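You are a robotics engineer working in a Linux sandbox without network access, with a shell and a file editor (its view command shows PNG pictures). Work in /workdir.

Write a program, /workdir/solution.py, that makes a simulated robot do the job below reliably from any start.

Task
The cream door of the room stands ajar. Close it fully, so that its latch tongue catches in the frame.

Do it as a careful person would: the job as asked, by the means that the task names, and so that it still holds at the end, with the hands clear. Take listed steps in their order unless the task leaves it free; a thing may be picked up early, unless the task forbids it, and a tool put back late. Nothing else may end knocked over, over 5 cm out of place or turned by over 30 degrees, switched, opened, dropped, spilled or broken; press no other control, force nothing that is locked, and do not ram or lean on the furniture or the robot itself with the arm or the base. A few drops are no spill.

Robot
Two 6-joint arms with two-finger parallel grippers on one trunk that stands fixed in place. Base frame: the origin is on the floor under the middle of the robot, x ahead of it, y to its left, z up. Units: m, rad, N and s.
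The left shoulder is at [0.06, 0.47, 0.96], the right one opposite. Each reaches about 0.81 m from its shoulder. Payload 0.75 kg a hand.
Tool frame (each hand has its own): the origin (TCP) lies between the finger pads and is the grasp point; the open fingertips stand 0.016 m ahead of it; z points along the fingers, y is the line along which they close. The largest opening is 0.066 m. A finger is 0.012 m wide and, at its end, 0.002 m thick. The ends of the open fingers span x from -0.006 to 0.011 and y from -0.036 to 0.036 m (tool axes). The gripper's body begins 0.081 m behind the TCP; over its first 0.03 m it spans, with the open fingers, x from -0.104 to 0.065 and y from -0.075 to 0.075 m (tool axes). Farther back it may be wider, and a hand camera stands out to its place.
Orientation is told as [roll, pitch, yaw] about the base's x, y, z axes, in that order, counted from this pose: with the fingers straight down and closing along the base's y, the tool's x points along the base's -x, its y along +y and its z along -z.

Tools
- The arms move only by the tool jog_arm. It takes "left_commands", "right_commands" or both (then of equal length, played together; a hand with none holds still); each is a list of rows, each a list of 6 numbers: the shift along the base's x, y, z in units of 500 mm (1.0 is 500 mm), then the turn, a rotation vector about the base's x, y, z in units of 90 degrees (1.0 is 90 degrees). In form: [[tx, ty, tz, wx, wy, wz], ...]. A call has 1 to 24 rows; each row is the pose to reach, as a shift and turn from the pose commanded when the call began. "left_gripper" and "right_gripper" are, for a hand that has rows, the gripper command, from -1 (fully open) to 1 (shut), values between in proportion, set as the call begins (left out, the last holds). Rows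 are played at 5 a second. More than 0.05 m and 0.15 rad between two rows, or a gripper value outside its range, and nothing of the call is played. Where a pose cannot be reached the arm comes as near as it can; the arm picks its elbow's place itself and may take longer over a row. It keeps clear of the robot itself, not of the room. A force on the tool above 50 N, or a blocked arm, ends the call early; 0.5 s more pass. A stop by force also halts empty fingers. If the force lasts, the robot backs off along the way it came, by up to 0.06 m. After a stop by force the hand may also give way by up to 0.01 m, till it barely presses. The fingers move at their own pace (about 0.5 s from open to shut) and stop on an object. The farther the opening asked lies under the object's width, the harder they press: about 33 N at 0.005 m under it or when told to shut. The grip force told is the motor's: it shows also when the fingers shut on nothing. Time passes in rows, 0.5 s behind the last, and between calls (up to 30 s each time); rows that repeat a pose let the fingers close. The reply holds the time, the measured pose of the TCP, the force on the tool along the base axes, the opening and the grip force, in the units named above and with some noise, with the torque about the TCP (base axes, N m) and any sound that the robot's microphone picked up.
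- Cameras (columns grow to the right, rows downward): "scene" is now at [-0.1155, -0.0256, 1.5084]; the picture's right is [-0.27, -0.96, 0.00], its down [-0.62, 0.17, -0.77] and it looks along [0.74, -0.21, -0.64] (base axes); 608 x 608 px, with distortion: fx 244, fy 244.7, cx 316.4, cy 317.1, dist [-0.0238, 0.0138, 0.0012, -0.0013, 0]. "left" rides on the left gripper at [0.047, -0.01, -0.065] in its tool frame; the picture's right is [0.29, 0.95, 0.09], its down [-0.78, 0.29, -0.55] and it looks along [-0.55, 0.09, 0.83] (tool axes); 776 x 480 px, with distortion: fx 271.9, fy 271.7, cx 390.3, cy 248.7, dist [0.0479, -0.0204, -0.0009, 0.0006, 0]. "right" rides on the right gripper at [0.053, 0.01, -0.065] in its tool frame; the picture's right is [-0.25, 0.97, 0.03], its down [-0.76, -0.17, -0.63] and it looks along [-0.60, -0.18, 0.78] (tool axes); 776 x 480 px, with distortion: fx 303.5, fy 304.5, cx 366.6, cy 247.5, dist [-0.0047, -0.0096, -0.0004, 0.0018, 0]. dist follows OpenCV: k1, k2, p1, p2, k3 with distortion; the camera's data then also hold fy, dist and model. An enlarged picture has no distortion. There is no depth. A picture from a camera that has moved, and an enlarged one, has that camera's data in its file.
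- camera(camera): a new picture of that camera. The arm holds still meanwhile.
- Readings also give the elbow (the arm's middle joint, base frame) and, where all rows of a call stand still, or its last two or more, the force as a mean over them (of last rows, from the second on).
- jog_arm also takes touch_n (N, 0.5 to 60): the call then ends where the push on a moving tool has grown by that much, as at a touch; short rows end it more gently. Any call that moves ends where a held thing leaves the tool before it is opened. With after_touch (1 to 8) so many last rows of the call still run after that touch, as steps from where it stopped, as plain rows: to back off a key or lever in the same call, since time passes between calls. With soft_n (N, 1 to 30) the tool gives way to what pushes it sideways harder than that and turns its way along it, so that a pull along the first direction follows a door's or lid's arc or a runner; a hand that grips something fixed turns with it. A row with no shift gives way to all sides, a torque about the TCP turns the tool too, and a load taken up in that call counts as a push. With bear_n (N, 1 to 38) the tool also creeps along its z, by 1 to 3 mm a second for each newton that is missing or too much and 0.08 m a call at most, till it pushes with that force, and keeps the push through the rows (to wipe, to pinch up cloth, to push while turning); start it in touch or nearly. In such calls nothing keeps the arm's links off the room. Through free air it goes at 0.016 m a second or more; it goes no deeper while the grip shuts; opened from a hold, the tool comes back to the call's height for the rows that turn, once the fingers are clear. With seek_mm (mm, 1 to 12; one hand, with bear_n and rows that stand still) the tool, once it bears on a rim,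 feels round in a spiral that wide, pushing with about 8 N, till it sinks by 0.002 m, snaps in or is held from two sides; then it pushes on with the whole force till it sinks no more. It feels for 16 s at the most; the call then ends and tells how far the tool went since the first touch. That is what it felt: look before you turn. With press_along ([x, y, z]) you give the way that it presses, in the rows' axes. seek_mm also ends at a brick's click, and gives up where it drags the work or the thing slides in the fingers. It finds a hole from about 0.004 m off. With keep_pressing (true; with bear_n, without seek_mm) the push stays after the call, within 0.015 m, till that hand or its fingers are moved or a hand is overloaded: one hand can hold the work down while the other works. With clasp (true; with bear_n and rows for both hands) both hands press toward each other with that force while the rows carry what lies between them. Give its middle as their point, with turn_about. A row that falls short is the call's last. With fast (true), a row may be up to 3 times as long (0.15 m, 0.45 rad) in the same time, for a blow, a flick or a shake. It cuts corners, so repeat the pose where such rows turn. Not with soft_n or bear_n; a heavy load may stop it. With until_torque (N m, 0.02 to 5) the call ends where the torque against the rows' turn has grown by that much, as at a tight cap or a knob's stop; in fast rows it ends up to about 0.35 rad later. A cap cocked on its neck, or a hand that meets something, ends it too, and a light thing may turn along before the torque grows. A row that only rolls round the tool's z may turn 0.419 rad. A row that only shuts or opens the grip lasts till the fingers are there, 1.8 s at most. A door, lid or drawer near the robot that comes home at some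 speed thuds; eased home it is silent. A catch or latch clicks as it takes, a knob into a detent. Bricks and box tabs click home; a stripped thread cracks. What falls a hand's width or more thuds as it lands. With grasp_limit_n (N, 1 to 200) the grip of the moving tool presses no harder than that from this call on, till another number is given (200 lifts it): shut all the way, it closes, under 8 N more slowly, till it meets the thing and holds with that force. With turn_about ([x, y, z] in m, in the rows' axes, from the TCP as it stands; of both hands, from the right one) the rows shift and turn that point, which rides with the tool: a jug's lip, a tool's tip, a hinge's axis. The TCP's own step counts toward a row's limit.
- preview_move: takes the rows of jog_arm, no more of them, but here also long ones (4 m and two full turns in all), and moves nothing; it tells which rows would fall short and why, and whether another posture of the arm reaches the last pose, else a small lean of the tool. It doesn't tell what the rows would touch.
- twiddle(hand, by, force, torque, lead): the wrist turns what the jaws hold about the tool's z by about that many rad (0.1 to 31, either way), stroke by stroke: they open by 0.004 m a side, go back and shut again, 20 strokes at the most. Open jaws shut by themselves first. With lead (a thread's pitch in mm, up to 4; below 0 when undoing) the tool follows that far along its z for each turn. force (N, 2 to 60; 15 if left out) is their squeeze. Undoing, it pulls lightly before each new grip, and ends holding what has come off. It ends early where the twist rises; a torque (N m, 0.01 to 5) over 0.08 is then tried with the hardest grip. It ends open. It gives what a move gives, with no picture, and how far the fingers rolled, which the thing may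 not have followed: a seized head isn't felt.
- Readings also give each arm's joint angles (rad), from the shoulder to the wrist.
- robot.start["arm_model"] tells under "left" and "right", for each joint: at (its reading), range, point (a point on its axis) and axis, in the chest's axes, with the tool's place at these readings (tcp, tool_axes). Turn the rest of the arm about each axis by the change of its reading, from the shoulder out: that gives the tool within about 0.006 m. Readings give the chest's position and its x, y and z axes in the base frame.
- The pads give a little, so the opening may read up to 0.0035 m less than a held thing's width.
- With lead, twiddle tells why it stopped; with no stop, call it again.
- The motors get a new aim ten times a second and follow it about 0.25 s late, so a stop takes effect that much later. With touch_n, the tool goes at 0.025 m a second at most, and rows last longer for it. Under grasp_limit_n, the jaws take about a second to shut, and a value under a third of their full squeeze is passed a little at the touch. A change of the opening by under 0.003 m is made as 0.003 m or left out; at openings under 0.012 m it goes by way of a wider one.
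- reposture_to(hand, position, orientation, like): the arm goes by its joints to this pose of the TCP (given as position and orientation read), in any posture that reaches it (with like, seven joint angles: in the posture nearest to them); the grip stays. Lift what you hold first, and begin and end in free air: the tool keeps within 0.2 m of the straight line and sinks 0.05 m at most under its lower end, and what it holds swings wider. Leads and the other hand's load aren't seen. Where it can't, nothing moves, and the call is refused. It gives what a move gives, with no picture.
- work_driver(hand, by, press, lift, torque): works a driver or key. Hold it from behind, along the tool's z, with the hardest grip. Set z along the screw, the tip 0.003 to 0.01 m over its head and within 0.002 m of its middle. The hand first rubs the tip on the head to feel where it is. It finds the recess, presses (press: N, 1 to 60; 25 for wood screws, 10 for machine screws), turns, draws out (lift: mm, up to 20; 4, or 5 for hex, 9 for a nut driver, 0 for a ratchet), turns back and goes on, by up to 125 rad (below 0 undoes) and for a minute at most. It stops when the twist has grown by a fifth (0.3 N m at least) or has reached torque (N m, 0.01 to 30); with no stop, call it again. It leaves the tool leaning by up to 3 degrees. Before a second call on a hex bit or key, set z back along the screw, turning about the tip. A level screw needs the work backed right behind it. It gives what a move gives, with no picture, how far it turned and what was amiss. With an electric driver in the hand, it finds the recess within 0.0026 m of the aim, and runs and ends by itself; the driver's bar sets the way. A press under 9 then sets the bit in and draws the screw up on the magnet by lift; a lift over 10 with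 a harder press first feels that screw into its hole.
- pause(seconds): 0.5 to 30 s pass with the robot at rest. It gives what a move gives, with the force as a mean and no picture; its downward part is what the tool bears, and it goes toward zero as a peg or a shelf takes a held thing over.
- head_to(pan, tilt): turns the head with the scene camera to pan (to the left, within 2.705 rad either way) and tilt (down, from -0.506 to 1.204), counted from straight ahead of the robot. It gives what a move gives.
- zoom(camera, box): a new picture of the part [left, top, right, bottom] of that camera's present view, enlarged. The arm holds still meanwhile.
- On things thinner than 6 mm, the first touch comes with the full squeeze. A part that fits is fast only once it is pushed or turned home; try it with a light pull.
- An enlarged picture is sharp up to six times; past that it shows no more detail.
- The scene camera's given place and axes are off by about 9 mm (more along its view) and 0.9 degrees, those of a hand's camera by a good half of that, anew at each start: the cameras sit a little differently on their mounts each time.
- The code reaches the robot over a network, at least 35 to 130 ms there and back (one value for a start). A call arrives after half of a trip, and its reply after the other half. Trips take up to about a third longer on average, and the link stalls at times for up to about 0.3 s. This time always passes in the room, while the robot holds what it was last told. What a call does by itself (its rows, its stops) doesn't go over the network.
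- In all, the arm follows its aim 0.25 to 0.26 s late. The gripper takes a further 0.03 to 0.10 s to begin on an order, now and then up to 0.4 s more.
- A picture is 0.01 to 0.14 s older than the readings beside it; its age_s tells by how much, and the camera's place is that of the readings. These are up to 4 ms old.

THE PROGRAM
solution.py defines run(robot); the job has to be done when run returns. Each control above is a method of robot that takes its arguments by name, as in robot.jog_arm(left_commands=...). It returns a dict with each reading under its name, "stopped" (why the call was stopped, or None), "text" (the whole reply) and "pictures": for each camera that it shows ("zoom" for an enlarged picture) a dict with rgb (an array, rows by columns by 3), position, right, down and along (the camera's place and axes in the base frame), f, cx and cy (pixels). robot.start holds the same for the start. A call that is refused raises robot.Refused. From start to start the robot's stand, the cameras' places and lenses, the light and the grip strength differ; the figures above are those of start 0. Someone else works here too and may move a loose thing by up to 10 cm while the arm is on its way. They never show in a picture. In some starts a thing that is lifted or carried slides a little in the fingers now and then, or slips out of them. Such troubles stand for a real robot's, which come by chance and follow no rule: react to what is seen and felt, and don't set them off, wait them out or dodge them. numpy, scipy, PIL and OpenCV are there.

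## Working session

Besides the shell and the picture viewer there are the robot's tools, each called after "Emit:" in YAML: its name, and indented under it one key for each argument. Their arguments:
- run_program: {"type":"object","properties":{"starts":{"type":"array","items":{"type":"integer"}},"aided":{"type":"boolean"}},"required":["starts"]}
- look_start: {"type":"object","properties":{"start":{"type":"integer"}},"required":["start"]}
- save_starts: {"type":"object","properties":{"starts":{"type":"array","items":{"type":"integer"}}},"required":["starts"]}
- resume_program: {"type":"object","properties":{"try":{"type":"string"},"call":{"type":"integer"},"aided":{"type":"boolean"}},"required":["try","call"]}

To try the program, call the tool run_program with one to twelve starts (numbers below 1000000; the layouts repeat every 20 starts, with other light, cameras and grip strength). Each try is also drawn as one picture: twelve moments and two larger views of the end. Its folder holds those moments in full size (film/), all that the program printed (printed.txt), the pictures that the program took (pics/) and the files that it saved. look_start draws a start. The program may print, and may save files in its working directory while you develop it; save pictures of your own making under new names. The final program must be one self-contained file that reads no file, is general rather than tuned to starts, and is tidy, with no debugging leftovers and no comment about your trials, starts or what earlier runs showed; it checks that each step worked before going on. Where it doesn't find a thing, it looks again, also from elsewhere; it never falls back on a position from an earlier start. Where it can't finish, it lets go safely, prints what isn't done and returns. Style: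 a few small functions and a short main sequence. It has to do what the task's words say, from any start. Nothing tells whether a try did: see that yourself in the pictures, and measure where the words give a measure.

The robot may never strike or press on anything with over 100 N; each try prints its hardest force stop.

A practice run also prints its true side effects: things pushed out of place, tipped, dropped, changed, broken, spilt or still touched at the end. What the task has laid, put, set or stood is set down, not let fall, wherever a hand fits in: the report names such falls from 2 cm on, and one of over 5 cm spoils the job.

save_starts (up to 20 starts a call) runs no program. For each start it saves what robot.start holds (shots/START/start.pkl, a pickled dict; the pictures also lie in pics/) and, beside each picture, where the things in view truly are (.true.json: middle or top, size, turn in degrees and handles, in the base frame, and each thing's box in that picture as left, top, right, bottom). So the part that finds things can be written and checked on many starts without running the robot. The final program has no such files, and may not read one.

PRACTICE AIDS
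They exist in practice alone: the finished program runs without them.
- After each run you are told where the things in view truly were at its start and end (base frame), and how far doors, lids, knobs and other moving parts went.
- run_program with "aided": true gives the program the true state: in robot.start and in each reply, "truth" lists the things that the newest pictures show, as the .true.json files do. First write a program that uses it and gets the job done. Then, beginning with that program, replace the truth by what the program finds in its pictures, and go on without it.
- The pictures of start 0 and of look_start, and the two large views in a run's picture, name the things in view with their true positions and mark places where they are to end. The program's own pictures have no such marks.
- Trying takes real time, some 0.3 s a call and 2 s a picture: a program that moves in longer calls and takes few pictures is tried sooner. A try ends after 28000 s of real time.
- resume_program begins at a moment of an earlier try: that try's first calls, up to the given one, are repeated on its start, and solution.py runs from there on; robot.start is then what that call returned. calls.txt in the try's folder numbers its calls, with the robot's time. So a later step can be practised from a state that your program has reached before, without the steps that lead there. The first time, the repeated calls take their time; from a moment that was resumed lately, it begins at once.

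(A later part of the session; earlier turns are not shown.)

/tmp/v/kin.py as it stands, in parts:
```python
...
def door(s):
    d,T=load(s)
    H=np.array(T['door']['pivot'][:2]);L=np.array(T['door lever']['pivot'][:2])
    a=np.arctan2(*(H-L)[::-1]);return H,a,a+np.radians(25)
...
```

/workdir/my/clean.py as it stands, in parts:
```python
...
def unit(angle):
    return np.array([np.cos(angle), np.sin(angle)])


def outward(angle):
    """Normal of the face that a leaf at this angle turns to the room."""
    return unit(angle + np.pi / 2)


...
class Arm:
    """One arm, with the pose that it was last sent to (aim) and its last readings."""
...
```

```bash
cd /workdir && for n in 401 406 409; do echo "=== $n"; ls runs/032_start$n; cut -c1-260 runs/032_start$n/calls.txt; done
```

```text
=== 401
calls.txt
film
film.png
pics
printed.txt
solution.py
1 3.6 s jog_arm
2 4.7 s head_to
3 4.8 s camera
4 10.3 s jog_arm
5 11.0 s jog_arm
6 14.6 s jog_arm
7 20.0 s jog_arm
8 21.1 s jog_arm
9 26.5 s jog_arm
10 27.2 s jog_arm
11 28.3 s head_to
12 28.4 s camera
13 32.9 s jog_arm
14 35.4 s jog_arm
15 38.0 s jog_arm
16 40.6 s jog_arm
17 43.1 s jog_arm
18 45.7 s jog_arm
19 48.2 s jog_arm
20 49.0 s jog_arm
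21 49.8 s jog_arm
22 50.5 s jog_arm
23 51.3 s jog_arm
24 52.1 s jog_arm
25 52.9 s jog_arm
26 53.7 s jog_arm
27 54.9 s jog_arm
28 56.7 s jog_arm
29 61.8 s jog_arm
30 62.9 s head_to
31 62.9 s camera
=== 406
calls.txt
film
film.png
pics
printed.txt
solution.py
1 3.2 s jog_arm
2 4.5 s head_to
3 4.6 s camera
4 10.1 s jog_arm
5 11.2 s jog_arm
6 14.2 s jog_arm
7 19.6 s jog_arm
8 22.1 s jog_arm
9 27.5 s jog_arm
10 28.6 s head_to
11 28.6 s camera
12 33.7 s jog_arm
13 36.2 s jog_arm
14 38.8 s jog_arm
15 41.4 s jog_arm
16 44.0 s jog_arm
17 46.5 s jog_arm
18 47.3 s jog_arm
19 48.0 s jog_arm
20 48.8 s jog_arm
21 49.6 s jog_arm
22 50.3 s jog_arm
23 51.1 s jog_arm
24 52.3 s jog_arm
25 54.1 s jog_arm
26 59.4 s jog_arm
27 60.3 s jog_arm
28 61.4 s head_to
29 61.4 s camera
=== 409
calls.txt
film
film.png
pics
printed.txt
solution.py
1 3.6 s jog_arm
2 4.8 s head_to
3 4.9 s camera
4 10.4 s jog_arm
5 11.2 s jog_arm
6 15.1 s jog_arm
7 20.4 s jog_arm
8 25.8 s jog_arm
9 26.6 s jog_arm
10 27.7 s head_to
11 27.8 s camera
12 32.4 s jog_arm
13 35.1 s jog_arm
14 37.7 s jog_arm
15 40.3 s jog_arm
16 42.9 s jog_arm
17 45.5 s jog_arm
18 48.1 s jog_arm
19 50.7 s jog_arm
20 51.5 s jog_arm
21 52.3 s jog_arm
22 53.1 s jog_arm
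23 53.9 s jog_arm
24 54.7 s jog_arm
25 55.5 s jog_arm
26 56.3 s jog_arm
27 57.1 s jog_arm
28 57.9 s jog_arm
29 58.7 s jog_arm
30 59.5 s jog_arm
31 60.2 s jog_arm
32 62.1 s jog_arm
33 67.5 s jog_arm
34 68.5 s jog_arm
35 69.7 s head_to
36 69.7 s camera
```

View /workdir/runs/032_start401/film.png

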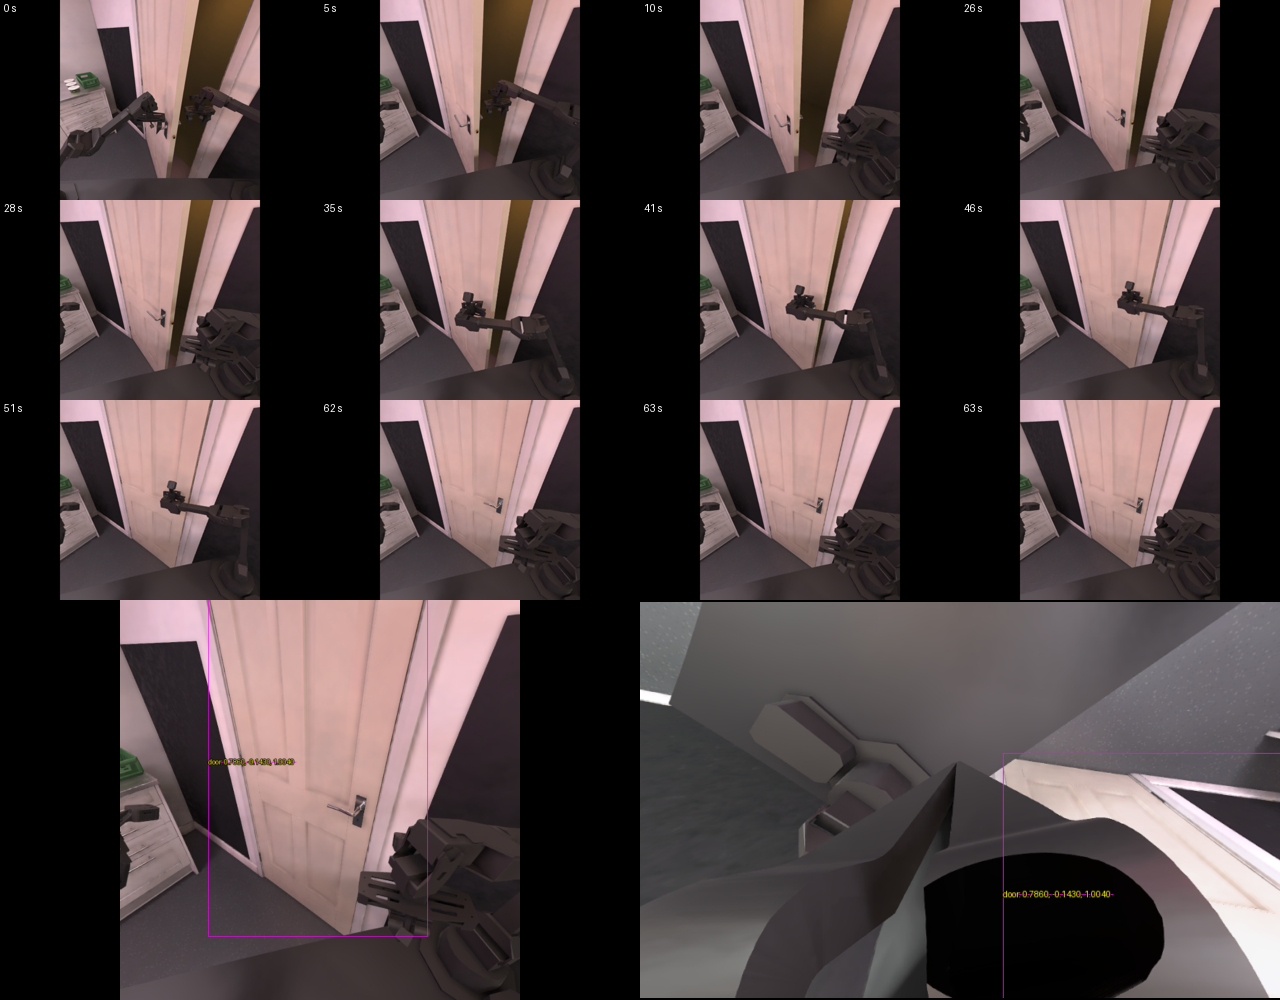

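View /workdir/runs/032_start407/film.png

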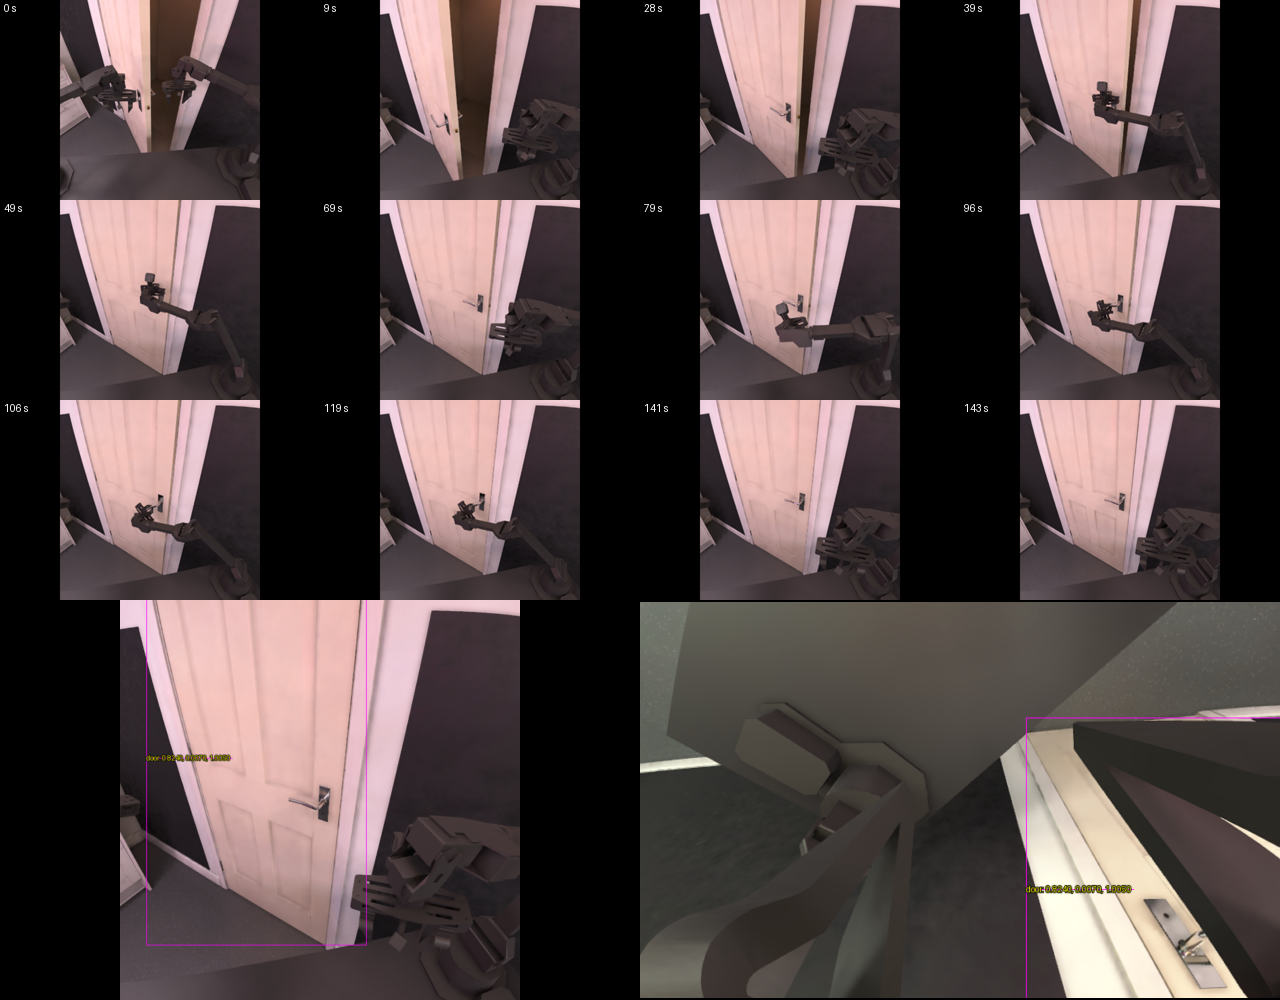

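```bash
cd /workdir && cat > my/dbg_force.txt <<'E'


_nudge, _press_latch = Arm.nudge, press_latch
D = {}
def press_latch(right, door):
    D['a'] = door.angle
    print('begin clicked', right.clicked)
    _press_latch(right, door)
    D.pop('a')
def nudge(self, pose, along):
    _nudge(self, pose, along)
    if 'a' in D:
        a = D['a']; f = self.force
        print('F along/out/up', [round(float(v)) for v in (f[:2] @ unit(a), f[:2] @ outward(a), f[2])], 'norm', round(float(np.linalg.norm(f))),
              'in %.4f' % -(self.pose.position[:2] @ outward(a)), 'lag %.3f' % ((self.pose.position - self.aim.position)[:2] @ outward(a)), self.clicked, self.stopped or '')
Arm.nudge = nudge
E
cat my/clean.py my/dbg_force.txt > solution.py
```

```text
(no output)
```

Emit:
run_program:
  starts: [401,406,407,403,400]
  aided: true

```text
start 401: the program ran to its end; ended at 68 s after 37 calls; force stops 0; side effects: none; picture: runs/033_start401/film.png
truly, at the start (base frame, m): door middle [0.693, 0.0, 1.004], turned to 25.0 degrees (shut 0.0, open 100.0); door lever middle [0.417, -0.084, 1.025], turned to -0.0 degrees (shut 0.0, open 40.0)
truly, at the end (base frame, m): door middle [0.786, -0.143, 1.004], turned to -0.0 degrees (shut 0.0, open 100.0)
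truly, parts that move: door turns from 0 (shut) to 100 (open) degrees: 25 at the start, -0 to 25 on the way, -0 at the end; door lever turns from 0 (shut) to 40 (open) degrees: -0 at the start, -0 to -0 on the way, -0 at the end
begin clicked False
F along/out/up [11, 17, 0] norm 20 in 0.5634 lag 0.002 False 
F along/out/up [7, 19, -2] norm 20 in 0.5635 lag 0.005 False 
F along/out/up [9, 16, 0] norm 19 in 0.5674 lag 0.003 False 
F along/out/up [7, 20, -2] norm 21 in 0.5675 lag 0.006 False 
F along/out/up [4, 24, -3] norm 24 in 0.5683 lag 0.008 False 
F along/out/up [5, 23, 0] norm 24 in 0.5688 lag 0.009 False 
F along/out/up [5, 26, -2] norm 27 in 0.5706 lag 0.010 False 
F along/out/up [8, 13, -2] norm 15 in 0.5813 lag 0.002 True 
F along/out/up [9, 16, 0] norm 18 in 0.5814 lag 0.004 True 
F along/out/up [11, 20, 1] norm 23 in 0.5815 lag 0.007 True 
F along/out/up [6, 23, -2] norm 24 in 0.5816 lag 0.009 True 
F along/out/up [2, 27, -3] norm 27 in 0.5817 lag 0.012 True 
F along/out/up [4, 29, -2] norm 30 in 0.5817 lag 0.014 True 
F along/out/up [1, 32, -2] norm 32 in 0.5819 lag 0.016 True 
The door is shut: its latch clicked and no gap shows.

start 406: the program ran to its end; ended at 66 s after 35 calls; force stops 0; side effects: none; picture: runs/033_start406/film.png
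truly, at the start (base frame, m): door middle [0.706, 0.107, 1.0], turned to 25.0 degrees (shut 0.0, open 100.0); door lever middle [0.438, -0.002, 1.022], turned to -0.0 degrees (shut 0.0, open 40.0)
truly, at the end (base frame, m): door middle [0.81, -0.027, 1.0], turned to -0.0 degrees (shut 0.0, open 100.0)
truly, parts that move: door turns from 0 (shut) to 100 (open) degrees: 25 at the start, -0 to 25 on the way, -0 at the end; door lever turns from 0 (shut) to 40 (open) degrees: -0 at the start, -0 to -0 on the way, -0 at the end
begin clicked False
F along/out/up [10, 15, 6] norm 19 in 0.5630 lag 0.002 False 
F along/out/up [13, 16, 7] norm 22 in 0.5642 lag 0.003 False 
F along/out/up [5, 17, 5] norm 18 in 0.5652 lag 0.005 False 
F along/out/up [9, 19, 4] norm 21 in 0.5666 lag 0.006 False 
F along/out/up [9, 19, 6] norm 22 in 0.5676 lag 0.007 False 
F along/out/up [2, 20, 4] norm 20 in 0.5687 lag 0.009 False 
F along/out/up [13, 12, 7] norm 20 in 0.5791 lag 0.001 True 
F along/out/up [-4, 15, 0] norm 16 in 0.5791 lag 0.003 True 
F along/out/up [10, 18, 6] norm 21 in 0.5791 lag 0.006 True 
F along/out/up [14, 19, 6] norm 25 in 0.5792 lag 0.008 True 
F along/out/up [2, 21, 3] norm 22 in 0.5794 lag 0.011 True 
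F along/out/up [7, 25, 5] norm 27 in 0.5791 lag 0.013 True 
F along/out/up [5, 27, 5] norm 28 in 0.5792 lag 0.016 True 
The door is shut: its latch clicked and no gap shows.

start 407: the program ran to its end; ended at 140 s after 107 calls; force stops 0; side effects: none; picture: runs/033_start407/film.png
truly, at the start (base frame, m): door middle [0.716, 0.137, 1.005], turned to 25.0 degrees (shut 0.0, open 100.0); door lever middle [0.451, 0.021, 1.026], turned to -0.0 degrees (shut 0.0, open 40.0)
truly, at the end (base frame, m): door middle [0.824, 0.007, 1.005], turned to 0.0 degrees (shut 0.0, open 100.0)
truly, parts that move: door turns from 0 (shut) to 100 (open) degrees: 25 at the start, -0 to 25 on the way, 0 at the end; door lever turns from 0 (shut) to 40 (open) degrees: -0 at the start, -0 to 40 on the way, -0 at the end
begin clicked False
F along/out/up [7, 16, 6] norm 19 in 0.5466 lag 0.003 False 
F along/out/up [14, 17, 8] norm 24 in 0.5467 lag 0.005 False 
F along/out/up [9, 19, 6] norm 22 in 0.5467 lag 0.008 False 
F along/out/up [15, 20, 8] norm 26 in 0.5467 lag 0.010 False 
F along/out/up [0, 23, 3] norm 23 in 0.5468 lag 0.012 False 
F along/out/up [3, 22, 4] norm 23 in 0.5477 lag 0.014 False 
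F along/out/up [4, 23, 5] norm 24 in 0.5487 lag 0.015 False 
F along/out/up [12, 24, 7] norm 28 in 0.5491 lag 0.018 False 
F along/out/up [11, 25, 8] norm 29 in 0.5492 lag 0.020 False 
F along/out/up [-7, 26, 0] norm 27 in 0.5490 lag 0.023 False 
F along/out/up [11, 28, 6] norm 31 in 0.5491 lag 0.025 False 
F along/out/up [2, 28, 3] norm 28 in 0.5493 lag 0.027 False 
F along/out/up [6, 29, 5] norm 30 in 0.5492 lag 0.030 False 
F along/out/up [12, 29, 7] norm 33 in 0.5491 lag 0.033 False 
F along/out/up [9, 31, 6] norm 33 in 0.5494 lag 0.035 False 
F along/out/up [-3, 31, 1] norm 31 in 0.5493 lag 0.037 False 
F along/out/up [9, 32, 7] norm 34 in 0.5491 lag 0.040 False 
F along/out/up [12, 34, 8] norm 37 in 0.5491 lag 0.043 False 
F along/out/up [12, 34, 7] norm 37 in 0.5493 lag 0.045 False 
F along/out/up [-1, 34, 2] norm 34 in 0.5492 lag 0.047 False 
begin clicked False
F along/out/up [23, 3, 22] norm 32 in 0.5008 lag 0.001 False 
F along/out/up [7, 2, 22] norm 23 in 0.5021 lag 0.002 False 
F along/out/up [6, 3, 22] norm 23 in 0.5037 lag 0.003 False 
F along/out/up [15, 2, 23] norm 28 in 0.5064 lag 0.003 False 
F along/out/up [22, 5, 24] norm 33 in 0.5080 lag 0.004 False 
F along/out/up [20, 4, 23] norm 31 in 0.5101 lag 0.004 False 
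F along/out/up [12, 3, 23] norm 27 in 0.5131 lag 0.004 False 
F along/out/up [20, 4, 23] norm 31 in 0.5167 lag 0.003 True 
F along/out/up [-2, 3, 22] norm 22 in 0.5193 lag 0.003 True 
F along/out/up [22, 4, 22] norm 32 in 0.5226 lag 0.002 True 
F along/out/up [19, 5, 23] norm 30 in 0.5243 lag 0.003 True 
F along/out/up [14, 6, 22] norm 27 in 0.5243 lag 0.005 True 
F along/out/up [19, 9, 24] norm 31 in 0.5244 lag 0.007 True 
F along/out/up [15, 9, 24] norm 30 in 0.5244 lag 0.010 True 
The door is shut: its latch clicked and no gap shows.

start 403: the program ran to its end; ended at 71 s after 36 calls; force stops 1, the hardest at 50 N; side effects: none; picture: runs/033_start403/film.png
truly, at the start (base frame, m): door middle [0.756, 0.119, 1.004], turned to 25.0 degrees (shut 0.0, open 100.0); door lever middle [0.491, 0.005, 1.025], turned to -0.0 degrees (shut 0.0, open 40.0)
truly, at the end (base frame, m): door middle [0.864, -0.013, 1.004], turned to -0.0 degrees (shut 0.0, open 100.0)
truly, parts that move: door turns from 0 (shut) to 100 (open) degrees: 25 at the start, -0 to 25 on the way, -0 at the end; door lever turns from 0 (shut) to 40 (open) degrees: -0 at the start, -0 to -0 on the way, -0 at the end
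begin clicked False
F along/out/up [8, 12, 4] norm 15 in 0.6062 lag 0.002 False 
F along/out/up [0, 14, 2] norm 14 in 0.6063 lag 0.005 False 
F along/out/up [9, 16, 5] norm 19 in 0.6067 lag 0.007 False 
F along/out/up [-2, 18, 1] norm 18 in 0.6085 lag 0.008 False 
F along/out/up [-5, 19, 0] norm 20 in 0.6100 lag 0.009 False 
F along/out/up [5, 20, 4] norm 21 in 0.6109 lag 0.010 False 
F along/out/up [1, 20, 2] norm 21 in 0.6121 lag 0.012 False 
F along/out/up [6, 22, 5] norm 23 in 0.6132 lag 0.013 False 
F along/out/up [5, 22, 5] norm 23 in 0.6139 lag 0.015 False 
F along/out/up [-4, 1, -2] norm 5 in 0.6229 lag 0.000 True stopped in row 1 (right hand): the force on the tool passed its limit at 50 N (the readings are from after the stop); the commanded pose is now the measured one
The door is shut: its latch clicked and no gap shows.

start 400: the program ran to its end; ended at 70 s after 38 calls; force stops 0; side effects: none; picture: runs/033_start400/film.png
truly, at the start (base frame, m): door middle [0.705, 0.033, 1.0], turned to 25.0 degrees (shut 0.0, open 100.0); door lever middle [0.431, -0.058, 1.022], turned to -0.0 degrees (shut 0.0, open 40.0)
truly, at the end (base frame, m): door middle [0.801, -0.107, 1.0], turned to -0.0 degrees (shut 0.0, open 100.0)
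truly, parts that move: door turns from 0 (shut) to 100 (open) degrees: 25 at the start, -0 to 25 on the way, -0 at the end; door lever turns from 0 (shut) to 40 (open) degrees: -0 at the start, -0 to -0 on the way, -0 at the end
begin clicked False
F along/out/up [12, 15, 0] norm 19 in 0.5826 lag 0.002 False 
F along/out/up [7, 17, -2] norm 19 in 0.5830 lag 0.005 False 
F along/out/up [9, 17, -2] norm 19 in 0.5864 lag 0.004 False 
F along/out/up [7, 19, -2] norm 20 in 0.5866 lag 0.006 False 
F along/out/up [8, 22, -1] norm 23 in 0.5867 lag 0.008 False 
F along/out/up [11, 23, 0] norm 26 in 0.5868 lag 0.011 False 
F along/out/up [7, 23, -2] norm 25 in 0.5878 lag 0.012 False 
F along/out/up [4, 15, -5] norm 17 in 0.6000 lag 0.003 True 
F along/out/up [7, 14, -3] norm 16 in 0.6002 lag 0.005 True 
F along/out/up [16, 19, 1] norm 24 in 0.6007 lag 0.007 True 
F along/out/up [4, 21, -2] norm 22 in 0.6007 lag 0.009 True 
F along/out/up [6, 26, -2] norm 26 in 0.6009 lag 0.012 True 
F along/out/up [8, 28, -1] norm 29 in 0.6008 lag 0.014 True 
F along/out/up [7, 28, -3] norm 29 in 0.6008 lag 0.017 True 
The door is shut: its latch clicked and no gap shows.
```

```bash
cd /workdir && cp my/clean.py solution.py && md5sum solution.py
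```

```text
13b84db2ccd095ec4edd61e72a255249  solution.py
```

Emit:
run_program:
  starts: [410,411,412,413,414,415,416,417,418,419]

```text
start 410: the program ran to its end; ended at 152 s after 109 calls; force stops 0; side effects: none; picture: runs/034_start410/film.png
truly, at the start (base frame, m): door middle [0.782, 0.119, 1.003], turned to 25.0 degrees (shut 0.0, open 100.0); door lever middle [0.512, 0.017, 1.025], turned to -0.0 degrees (shut 0.0, open 40.0)
truly, at the end (base frame, m): door middle [0.883, -0.018, 1.003], turned to -0.0 degrees (shut 0.0, open 100.0)
truly, parts that move: door turns from 0 (shut) to 100 (open) degrees: 25 at the start, -0 to 25 on the way, -0 at the end; door lever turns from 0 (shut) to 40 (open) degrees: -0 at the start, -0 to 40 on the way, -0 at the end
The door is shut: its latch clicked and no gap shows.

start 411: the program ran to its end; ended at 69 s after 37 calls; force stops 0; side effects: none; picture: runs/034_start411/film.png
truly, at the start (base frame, m): door middle [0.686, -0.016, 1.002], turned to 25.0 degrees (shut 0.0, open 100.0); door lever middle [0.412, -0.108, 1.024], turned to -0.0 degrees (shut 0.0, open 40.0)
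truly, at the end (base frame, m): door middle [0.782, -0.156, 1.002], turned to -0.0 degrees (shut 0.0, open 100.0)
truly, parts that move: door turns from 0 (shut) to 100 (open) degrees: 25 at the start, -0 to 25 on the way, -0 at the end; door lever turns from 0 (shut) to 40 (open) degrees: -0 at the start, -0 to -0 on the way, -0 at the end
The door is shut: its latch clicked and no gap shows.

start 412: the program ran to its end; ended at 77 s after 37 calls; force stops 0; side effects: none; picture: runs/034_start412/film.png
truly, at the start (base frame, m): door middle [0.59, -0.152, 0.996], turned to 25.0 degrees (shut 0.0, open 100.0); door lever middle [0.31, -0.222, 1.018], turned to -0.0 degrees (shut 0.0, open 40.0)
truly, at the end (base frame, m): door middle [0.675, -0.299, 0.996], turned to -0.0 degrees (shut 0.0, open 100.0)
truly, parts that move: door turns from 0 (shut) to 100 (open) degrees: 25 at the start, -0 to 25 on the way, -0 at the end; door lever turns from 0 (shut) to 40 (open) degrees: -0 at the start, -0 to -0 on the way, -0 at the end
The door is shut: its latch clicked and no gap shows.

start 413: the program ran to its end; ended at 61 s after 30 calls; force stops 0; side effects: none; picture: runs/034_start413/film.png
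truly, at the start (base frame, m): door middle [0.668, 0.085, 1.006], turned to 25.0 degrees (shut 0.0, open 100.0); door lever middle [0.403, -0.029, 1.028], turned to -0.0 degrees (shut 0.0, open 40.0)
truly, at the end (base frame, m): door middle [0.775, -0.047, 1.006], turned to -0.0 degrees (shut 0.0, open 100.0)
truly, parts that move: door turns from 0 (shut) to 100 (open) degrees: 25 at the start, -0 to 25 on the way, -0 at the end; door lever turns from 0 (shut) to 40 (open) degrees: -0 at the start, -0 to -0 on the way, -0 at the end
The door is shut: its latch clicked and no gap shows.

start 414: the program ran to its end; ended at 64 s after 31 calls; force stops 1, the hardest at 50 N; side effects: none; picture: runs/034_start414/film.png
truly, at the start (base frame, m): door middle [0.711, 0.066, 0.994], turned to 25.0 degrees (shut 0.0, open 100.0); door lever middle [0.442, -0.038, 1.016], turned to -0.0 degrees (shut 0.0, open 40.0)
truly, at the end (base frame, m): door middle [0.814, -0.069, 0.994], turned to -0.0 degrees (shut 0.0, open 100.0)
truly, parts that move: door turns from 0 (shut) to 100 (open) degrees: 25 at the start, -0 to 25 on the way, -0 at the end; door lever turns from 0 (shut) to 40 (open) degrees: -0 at the start, -0 to -0 on the way, -0 at the end
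The door is shut: its latch clicked and no gap shows.

start 415: the program ran to its end; ended at 70 s after 39 calls; force stops 0; side effects: none; picture: runs/034_start415/film.png
truly, at the start (base frame, m): door middle [0.748, 0.035, 1.005], turned to 25.0 degrees (shut 0.0, open 100.0); door lever middle [0.472, -0.052, 1.026], turned to -0.0 degrees (shut 0.0, open 40.0)
truly, at the end (base frame, m): door middle [0.841, -0.107, 1.005], turned to -0.0 degrees (shut 0.0, open 100.0)
truly, parts that move: door turns from 0 (shut) to 100 (open) degrees: 25 at the start, -0 to 25 on the way, -0 at the end; door lever turns from 0 (shut) to 40 (open) degrees: -0 at the start, -0 to -0 on the way, -0 at the end
The door is shut: its latch clicked and no gap shows.

start 416: the program ran to its end; ended at 135 s after 102 calls; force stops 0; side effects: none; picture: runs/034_start416/film.png
truly, at the start (base frame, m): door middle [0.702, 0.111, 0.991], turned to 25.0 degrees (shut 0.0, open 100.0); door lever middle [0.442, -0.013, 1.012], turned to -0.0 degrees (shut 0.0, open 40.0)
truly, at the end (base frame, m): door middle [0.815, -0.016, 0.991], turned to 0.0 degrees (shut 0.0, open 100.0)
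truly, parts that move: door turns from 0 (shut) to 100 (open) degrees: 25 at the start, 0 to 25 on the way, 0 at the end; door lever turns from 0 (shut) to 40 (open) degrees: -0 at the start, -0 to 40 on the way, -0 at the end
The door is shut: its latch clicked and no gap shows.

start 417: the program ran to its end; ended at 68 s after 37 calls; force stops 0; side effects: none; picture: runs/034_start417/film.png
truly, at the start (base frame, m): door middle [0.686, -0.047, 0.998], turned to 25.0 degrees (shut 0.0, open 100.0); door lever middle [0.406, -0.115, 1.019], turned to -0.0 degrees (shut 0.0, open 40.0)
truly, at the end (base frame, m): door middle [0.771, -0.195, 0.998], turned to -0.0 degrees (shut 0.0, open 100.0)
truly, parts that move: door turns from 0 (shut) to 100 (open) degrees: 25 at the start, -0 to 25 on the way, -0 at the end; door lever turns from 0 (shut) to 40 (open) degrees: -0 at the start, -0 to -0 on the way, -0 at the end
The door is shut: its latch clicked and no gap shows.

start 418: the program ran to its end; ended at 70 s after 38 calls; force stops 0; side effects: none; picture: runs/034_start418/film.png
truly, at the start (base frame, m): door middle [0.725, 0.103, 0.998], turned to 25.0 degrees (shut 0.0, open 100.0); door lever middle [0.465, -0.024, 1.02], turned to -0.0 degrees (shut 0.0, open 40.0)
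truly, at the end (base frame, m): door middle [0.838, -0.024, 0.998], turned to -0.0 degrees (shut 0.0, open 100.0)
truly, parts that move: door turns from 0 (shut) to 100 (open) degrees: 25 at the start, -0 to 25 on the way, -0 at the end; door lever turns from 0 (shut) to 40 (open) degrees: -0 at the start, -0 to -0 on the way, -0 at the end
The door is shut: its latch clicked and no gap shows.

start 419: the program ran to its end; ended at 65 s after 33 calls; force stops 1, the hardest at 50 N; side effects: none; picture: runs/034_start419/film.png
truly, at the start (base frame, m): door middle [0.693, -0.043, 0.999], turned to 25.0 degrees (shut 0.0, open 100.0); door lever middle [0.412, -0.109, 1.021], turned to -0.0 degrees (shut 0.0, open 40.0)
truly, at the end (base frame, m): door middle [0.776, -0.192, 0.999], turned to -0.0 degrees (shut 0.0, open 100.0)
truly, parts that move: door turns from 0 (shut) to 100 (open) degrees: 25 at the start, -0 to 25 on the way, -0 at the end; door lever turns from 0 (shut) to 40 (open) degrees: -0 at the start, -0 to -0 on the way, -0 at the end
The door is shut: its latch clicked and no gap shows.
```

```bash
cd /workdir && md5sum solution.py my/clean.py runs/034_start419/solution.py runs/032_start400/solution.py && cat runs/032_start4*/printed.txt runs/034_start4*/printed.txt | sort | uniq -c && python3 - <<'E'
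import glob
from PIL import Image, ImageDraw
dirs=sorted(glob.glob('runs/032_start4*')+glob.glob('runs/034_start4*'))
sheet=Image.new('RGB',(5*320,4*320))
for i,d in enumerate(dirs):
    f=sorted(glob.glob(d+'/pics/*scene*.png'))[-1]
    im=Image.open(f).convert('RGB').resize((320,320))
    ImageDraw.Draw(im).text((4,305),d[-3:],fill='yellow')
    sheet.paste(im,(i%5*320,i//5*320))
sheet.save('my/ends.png'); print(len(dirs))
E
```

```text
13b84db2ccd095ec4edd61e72a255249  solution.py
13b84db2ccd095ec4edd61e72a255249  my/clean.py
13b84db2ccd095ec4edd61e72a255249  runs/034_start419/solution.py
13b84db2ccd095ec4edd61e72a255249  runs/032_start400/solution.py
     20 The door is shut: its latch clicked and no gap shows.
20
```

View /workdir/my/ends.png

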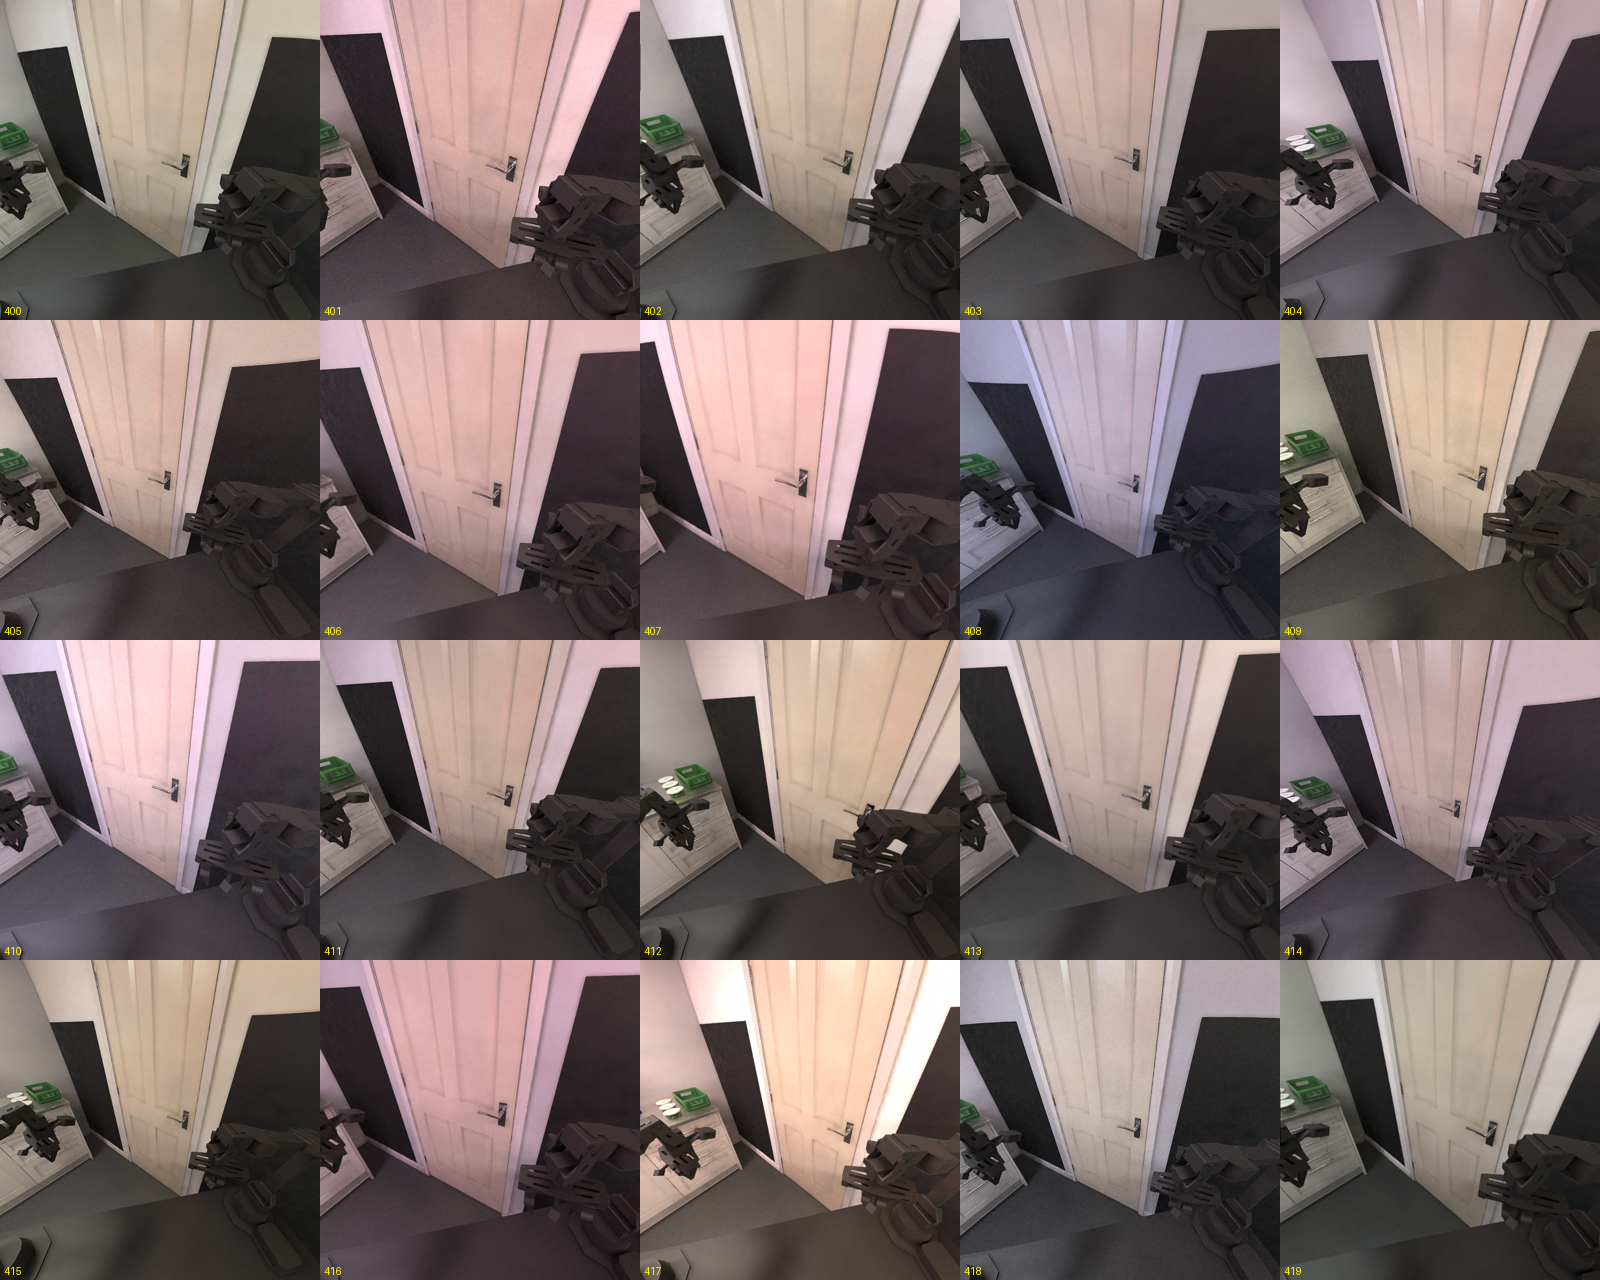

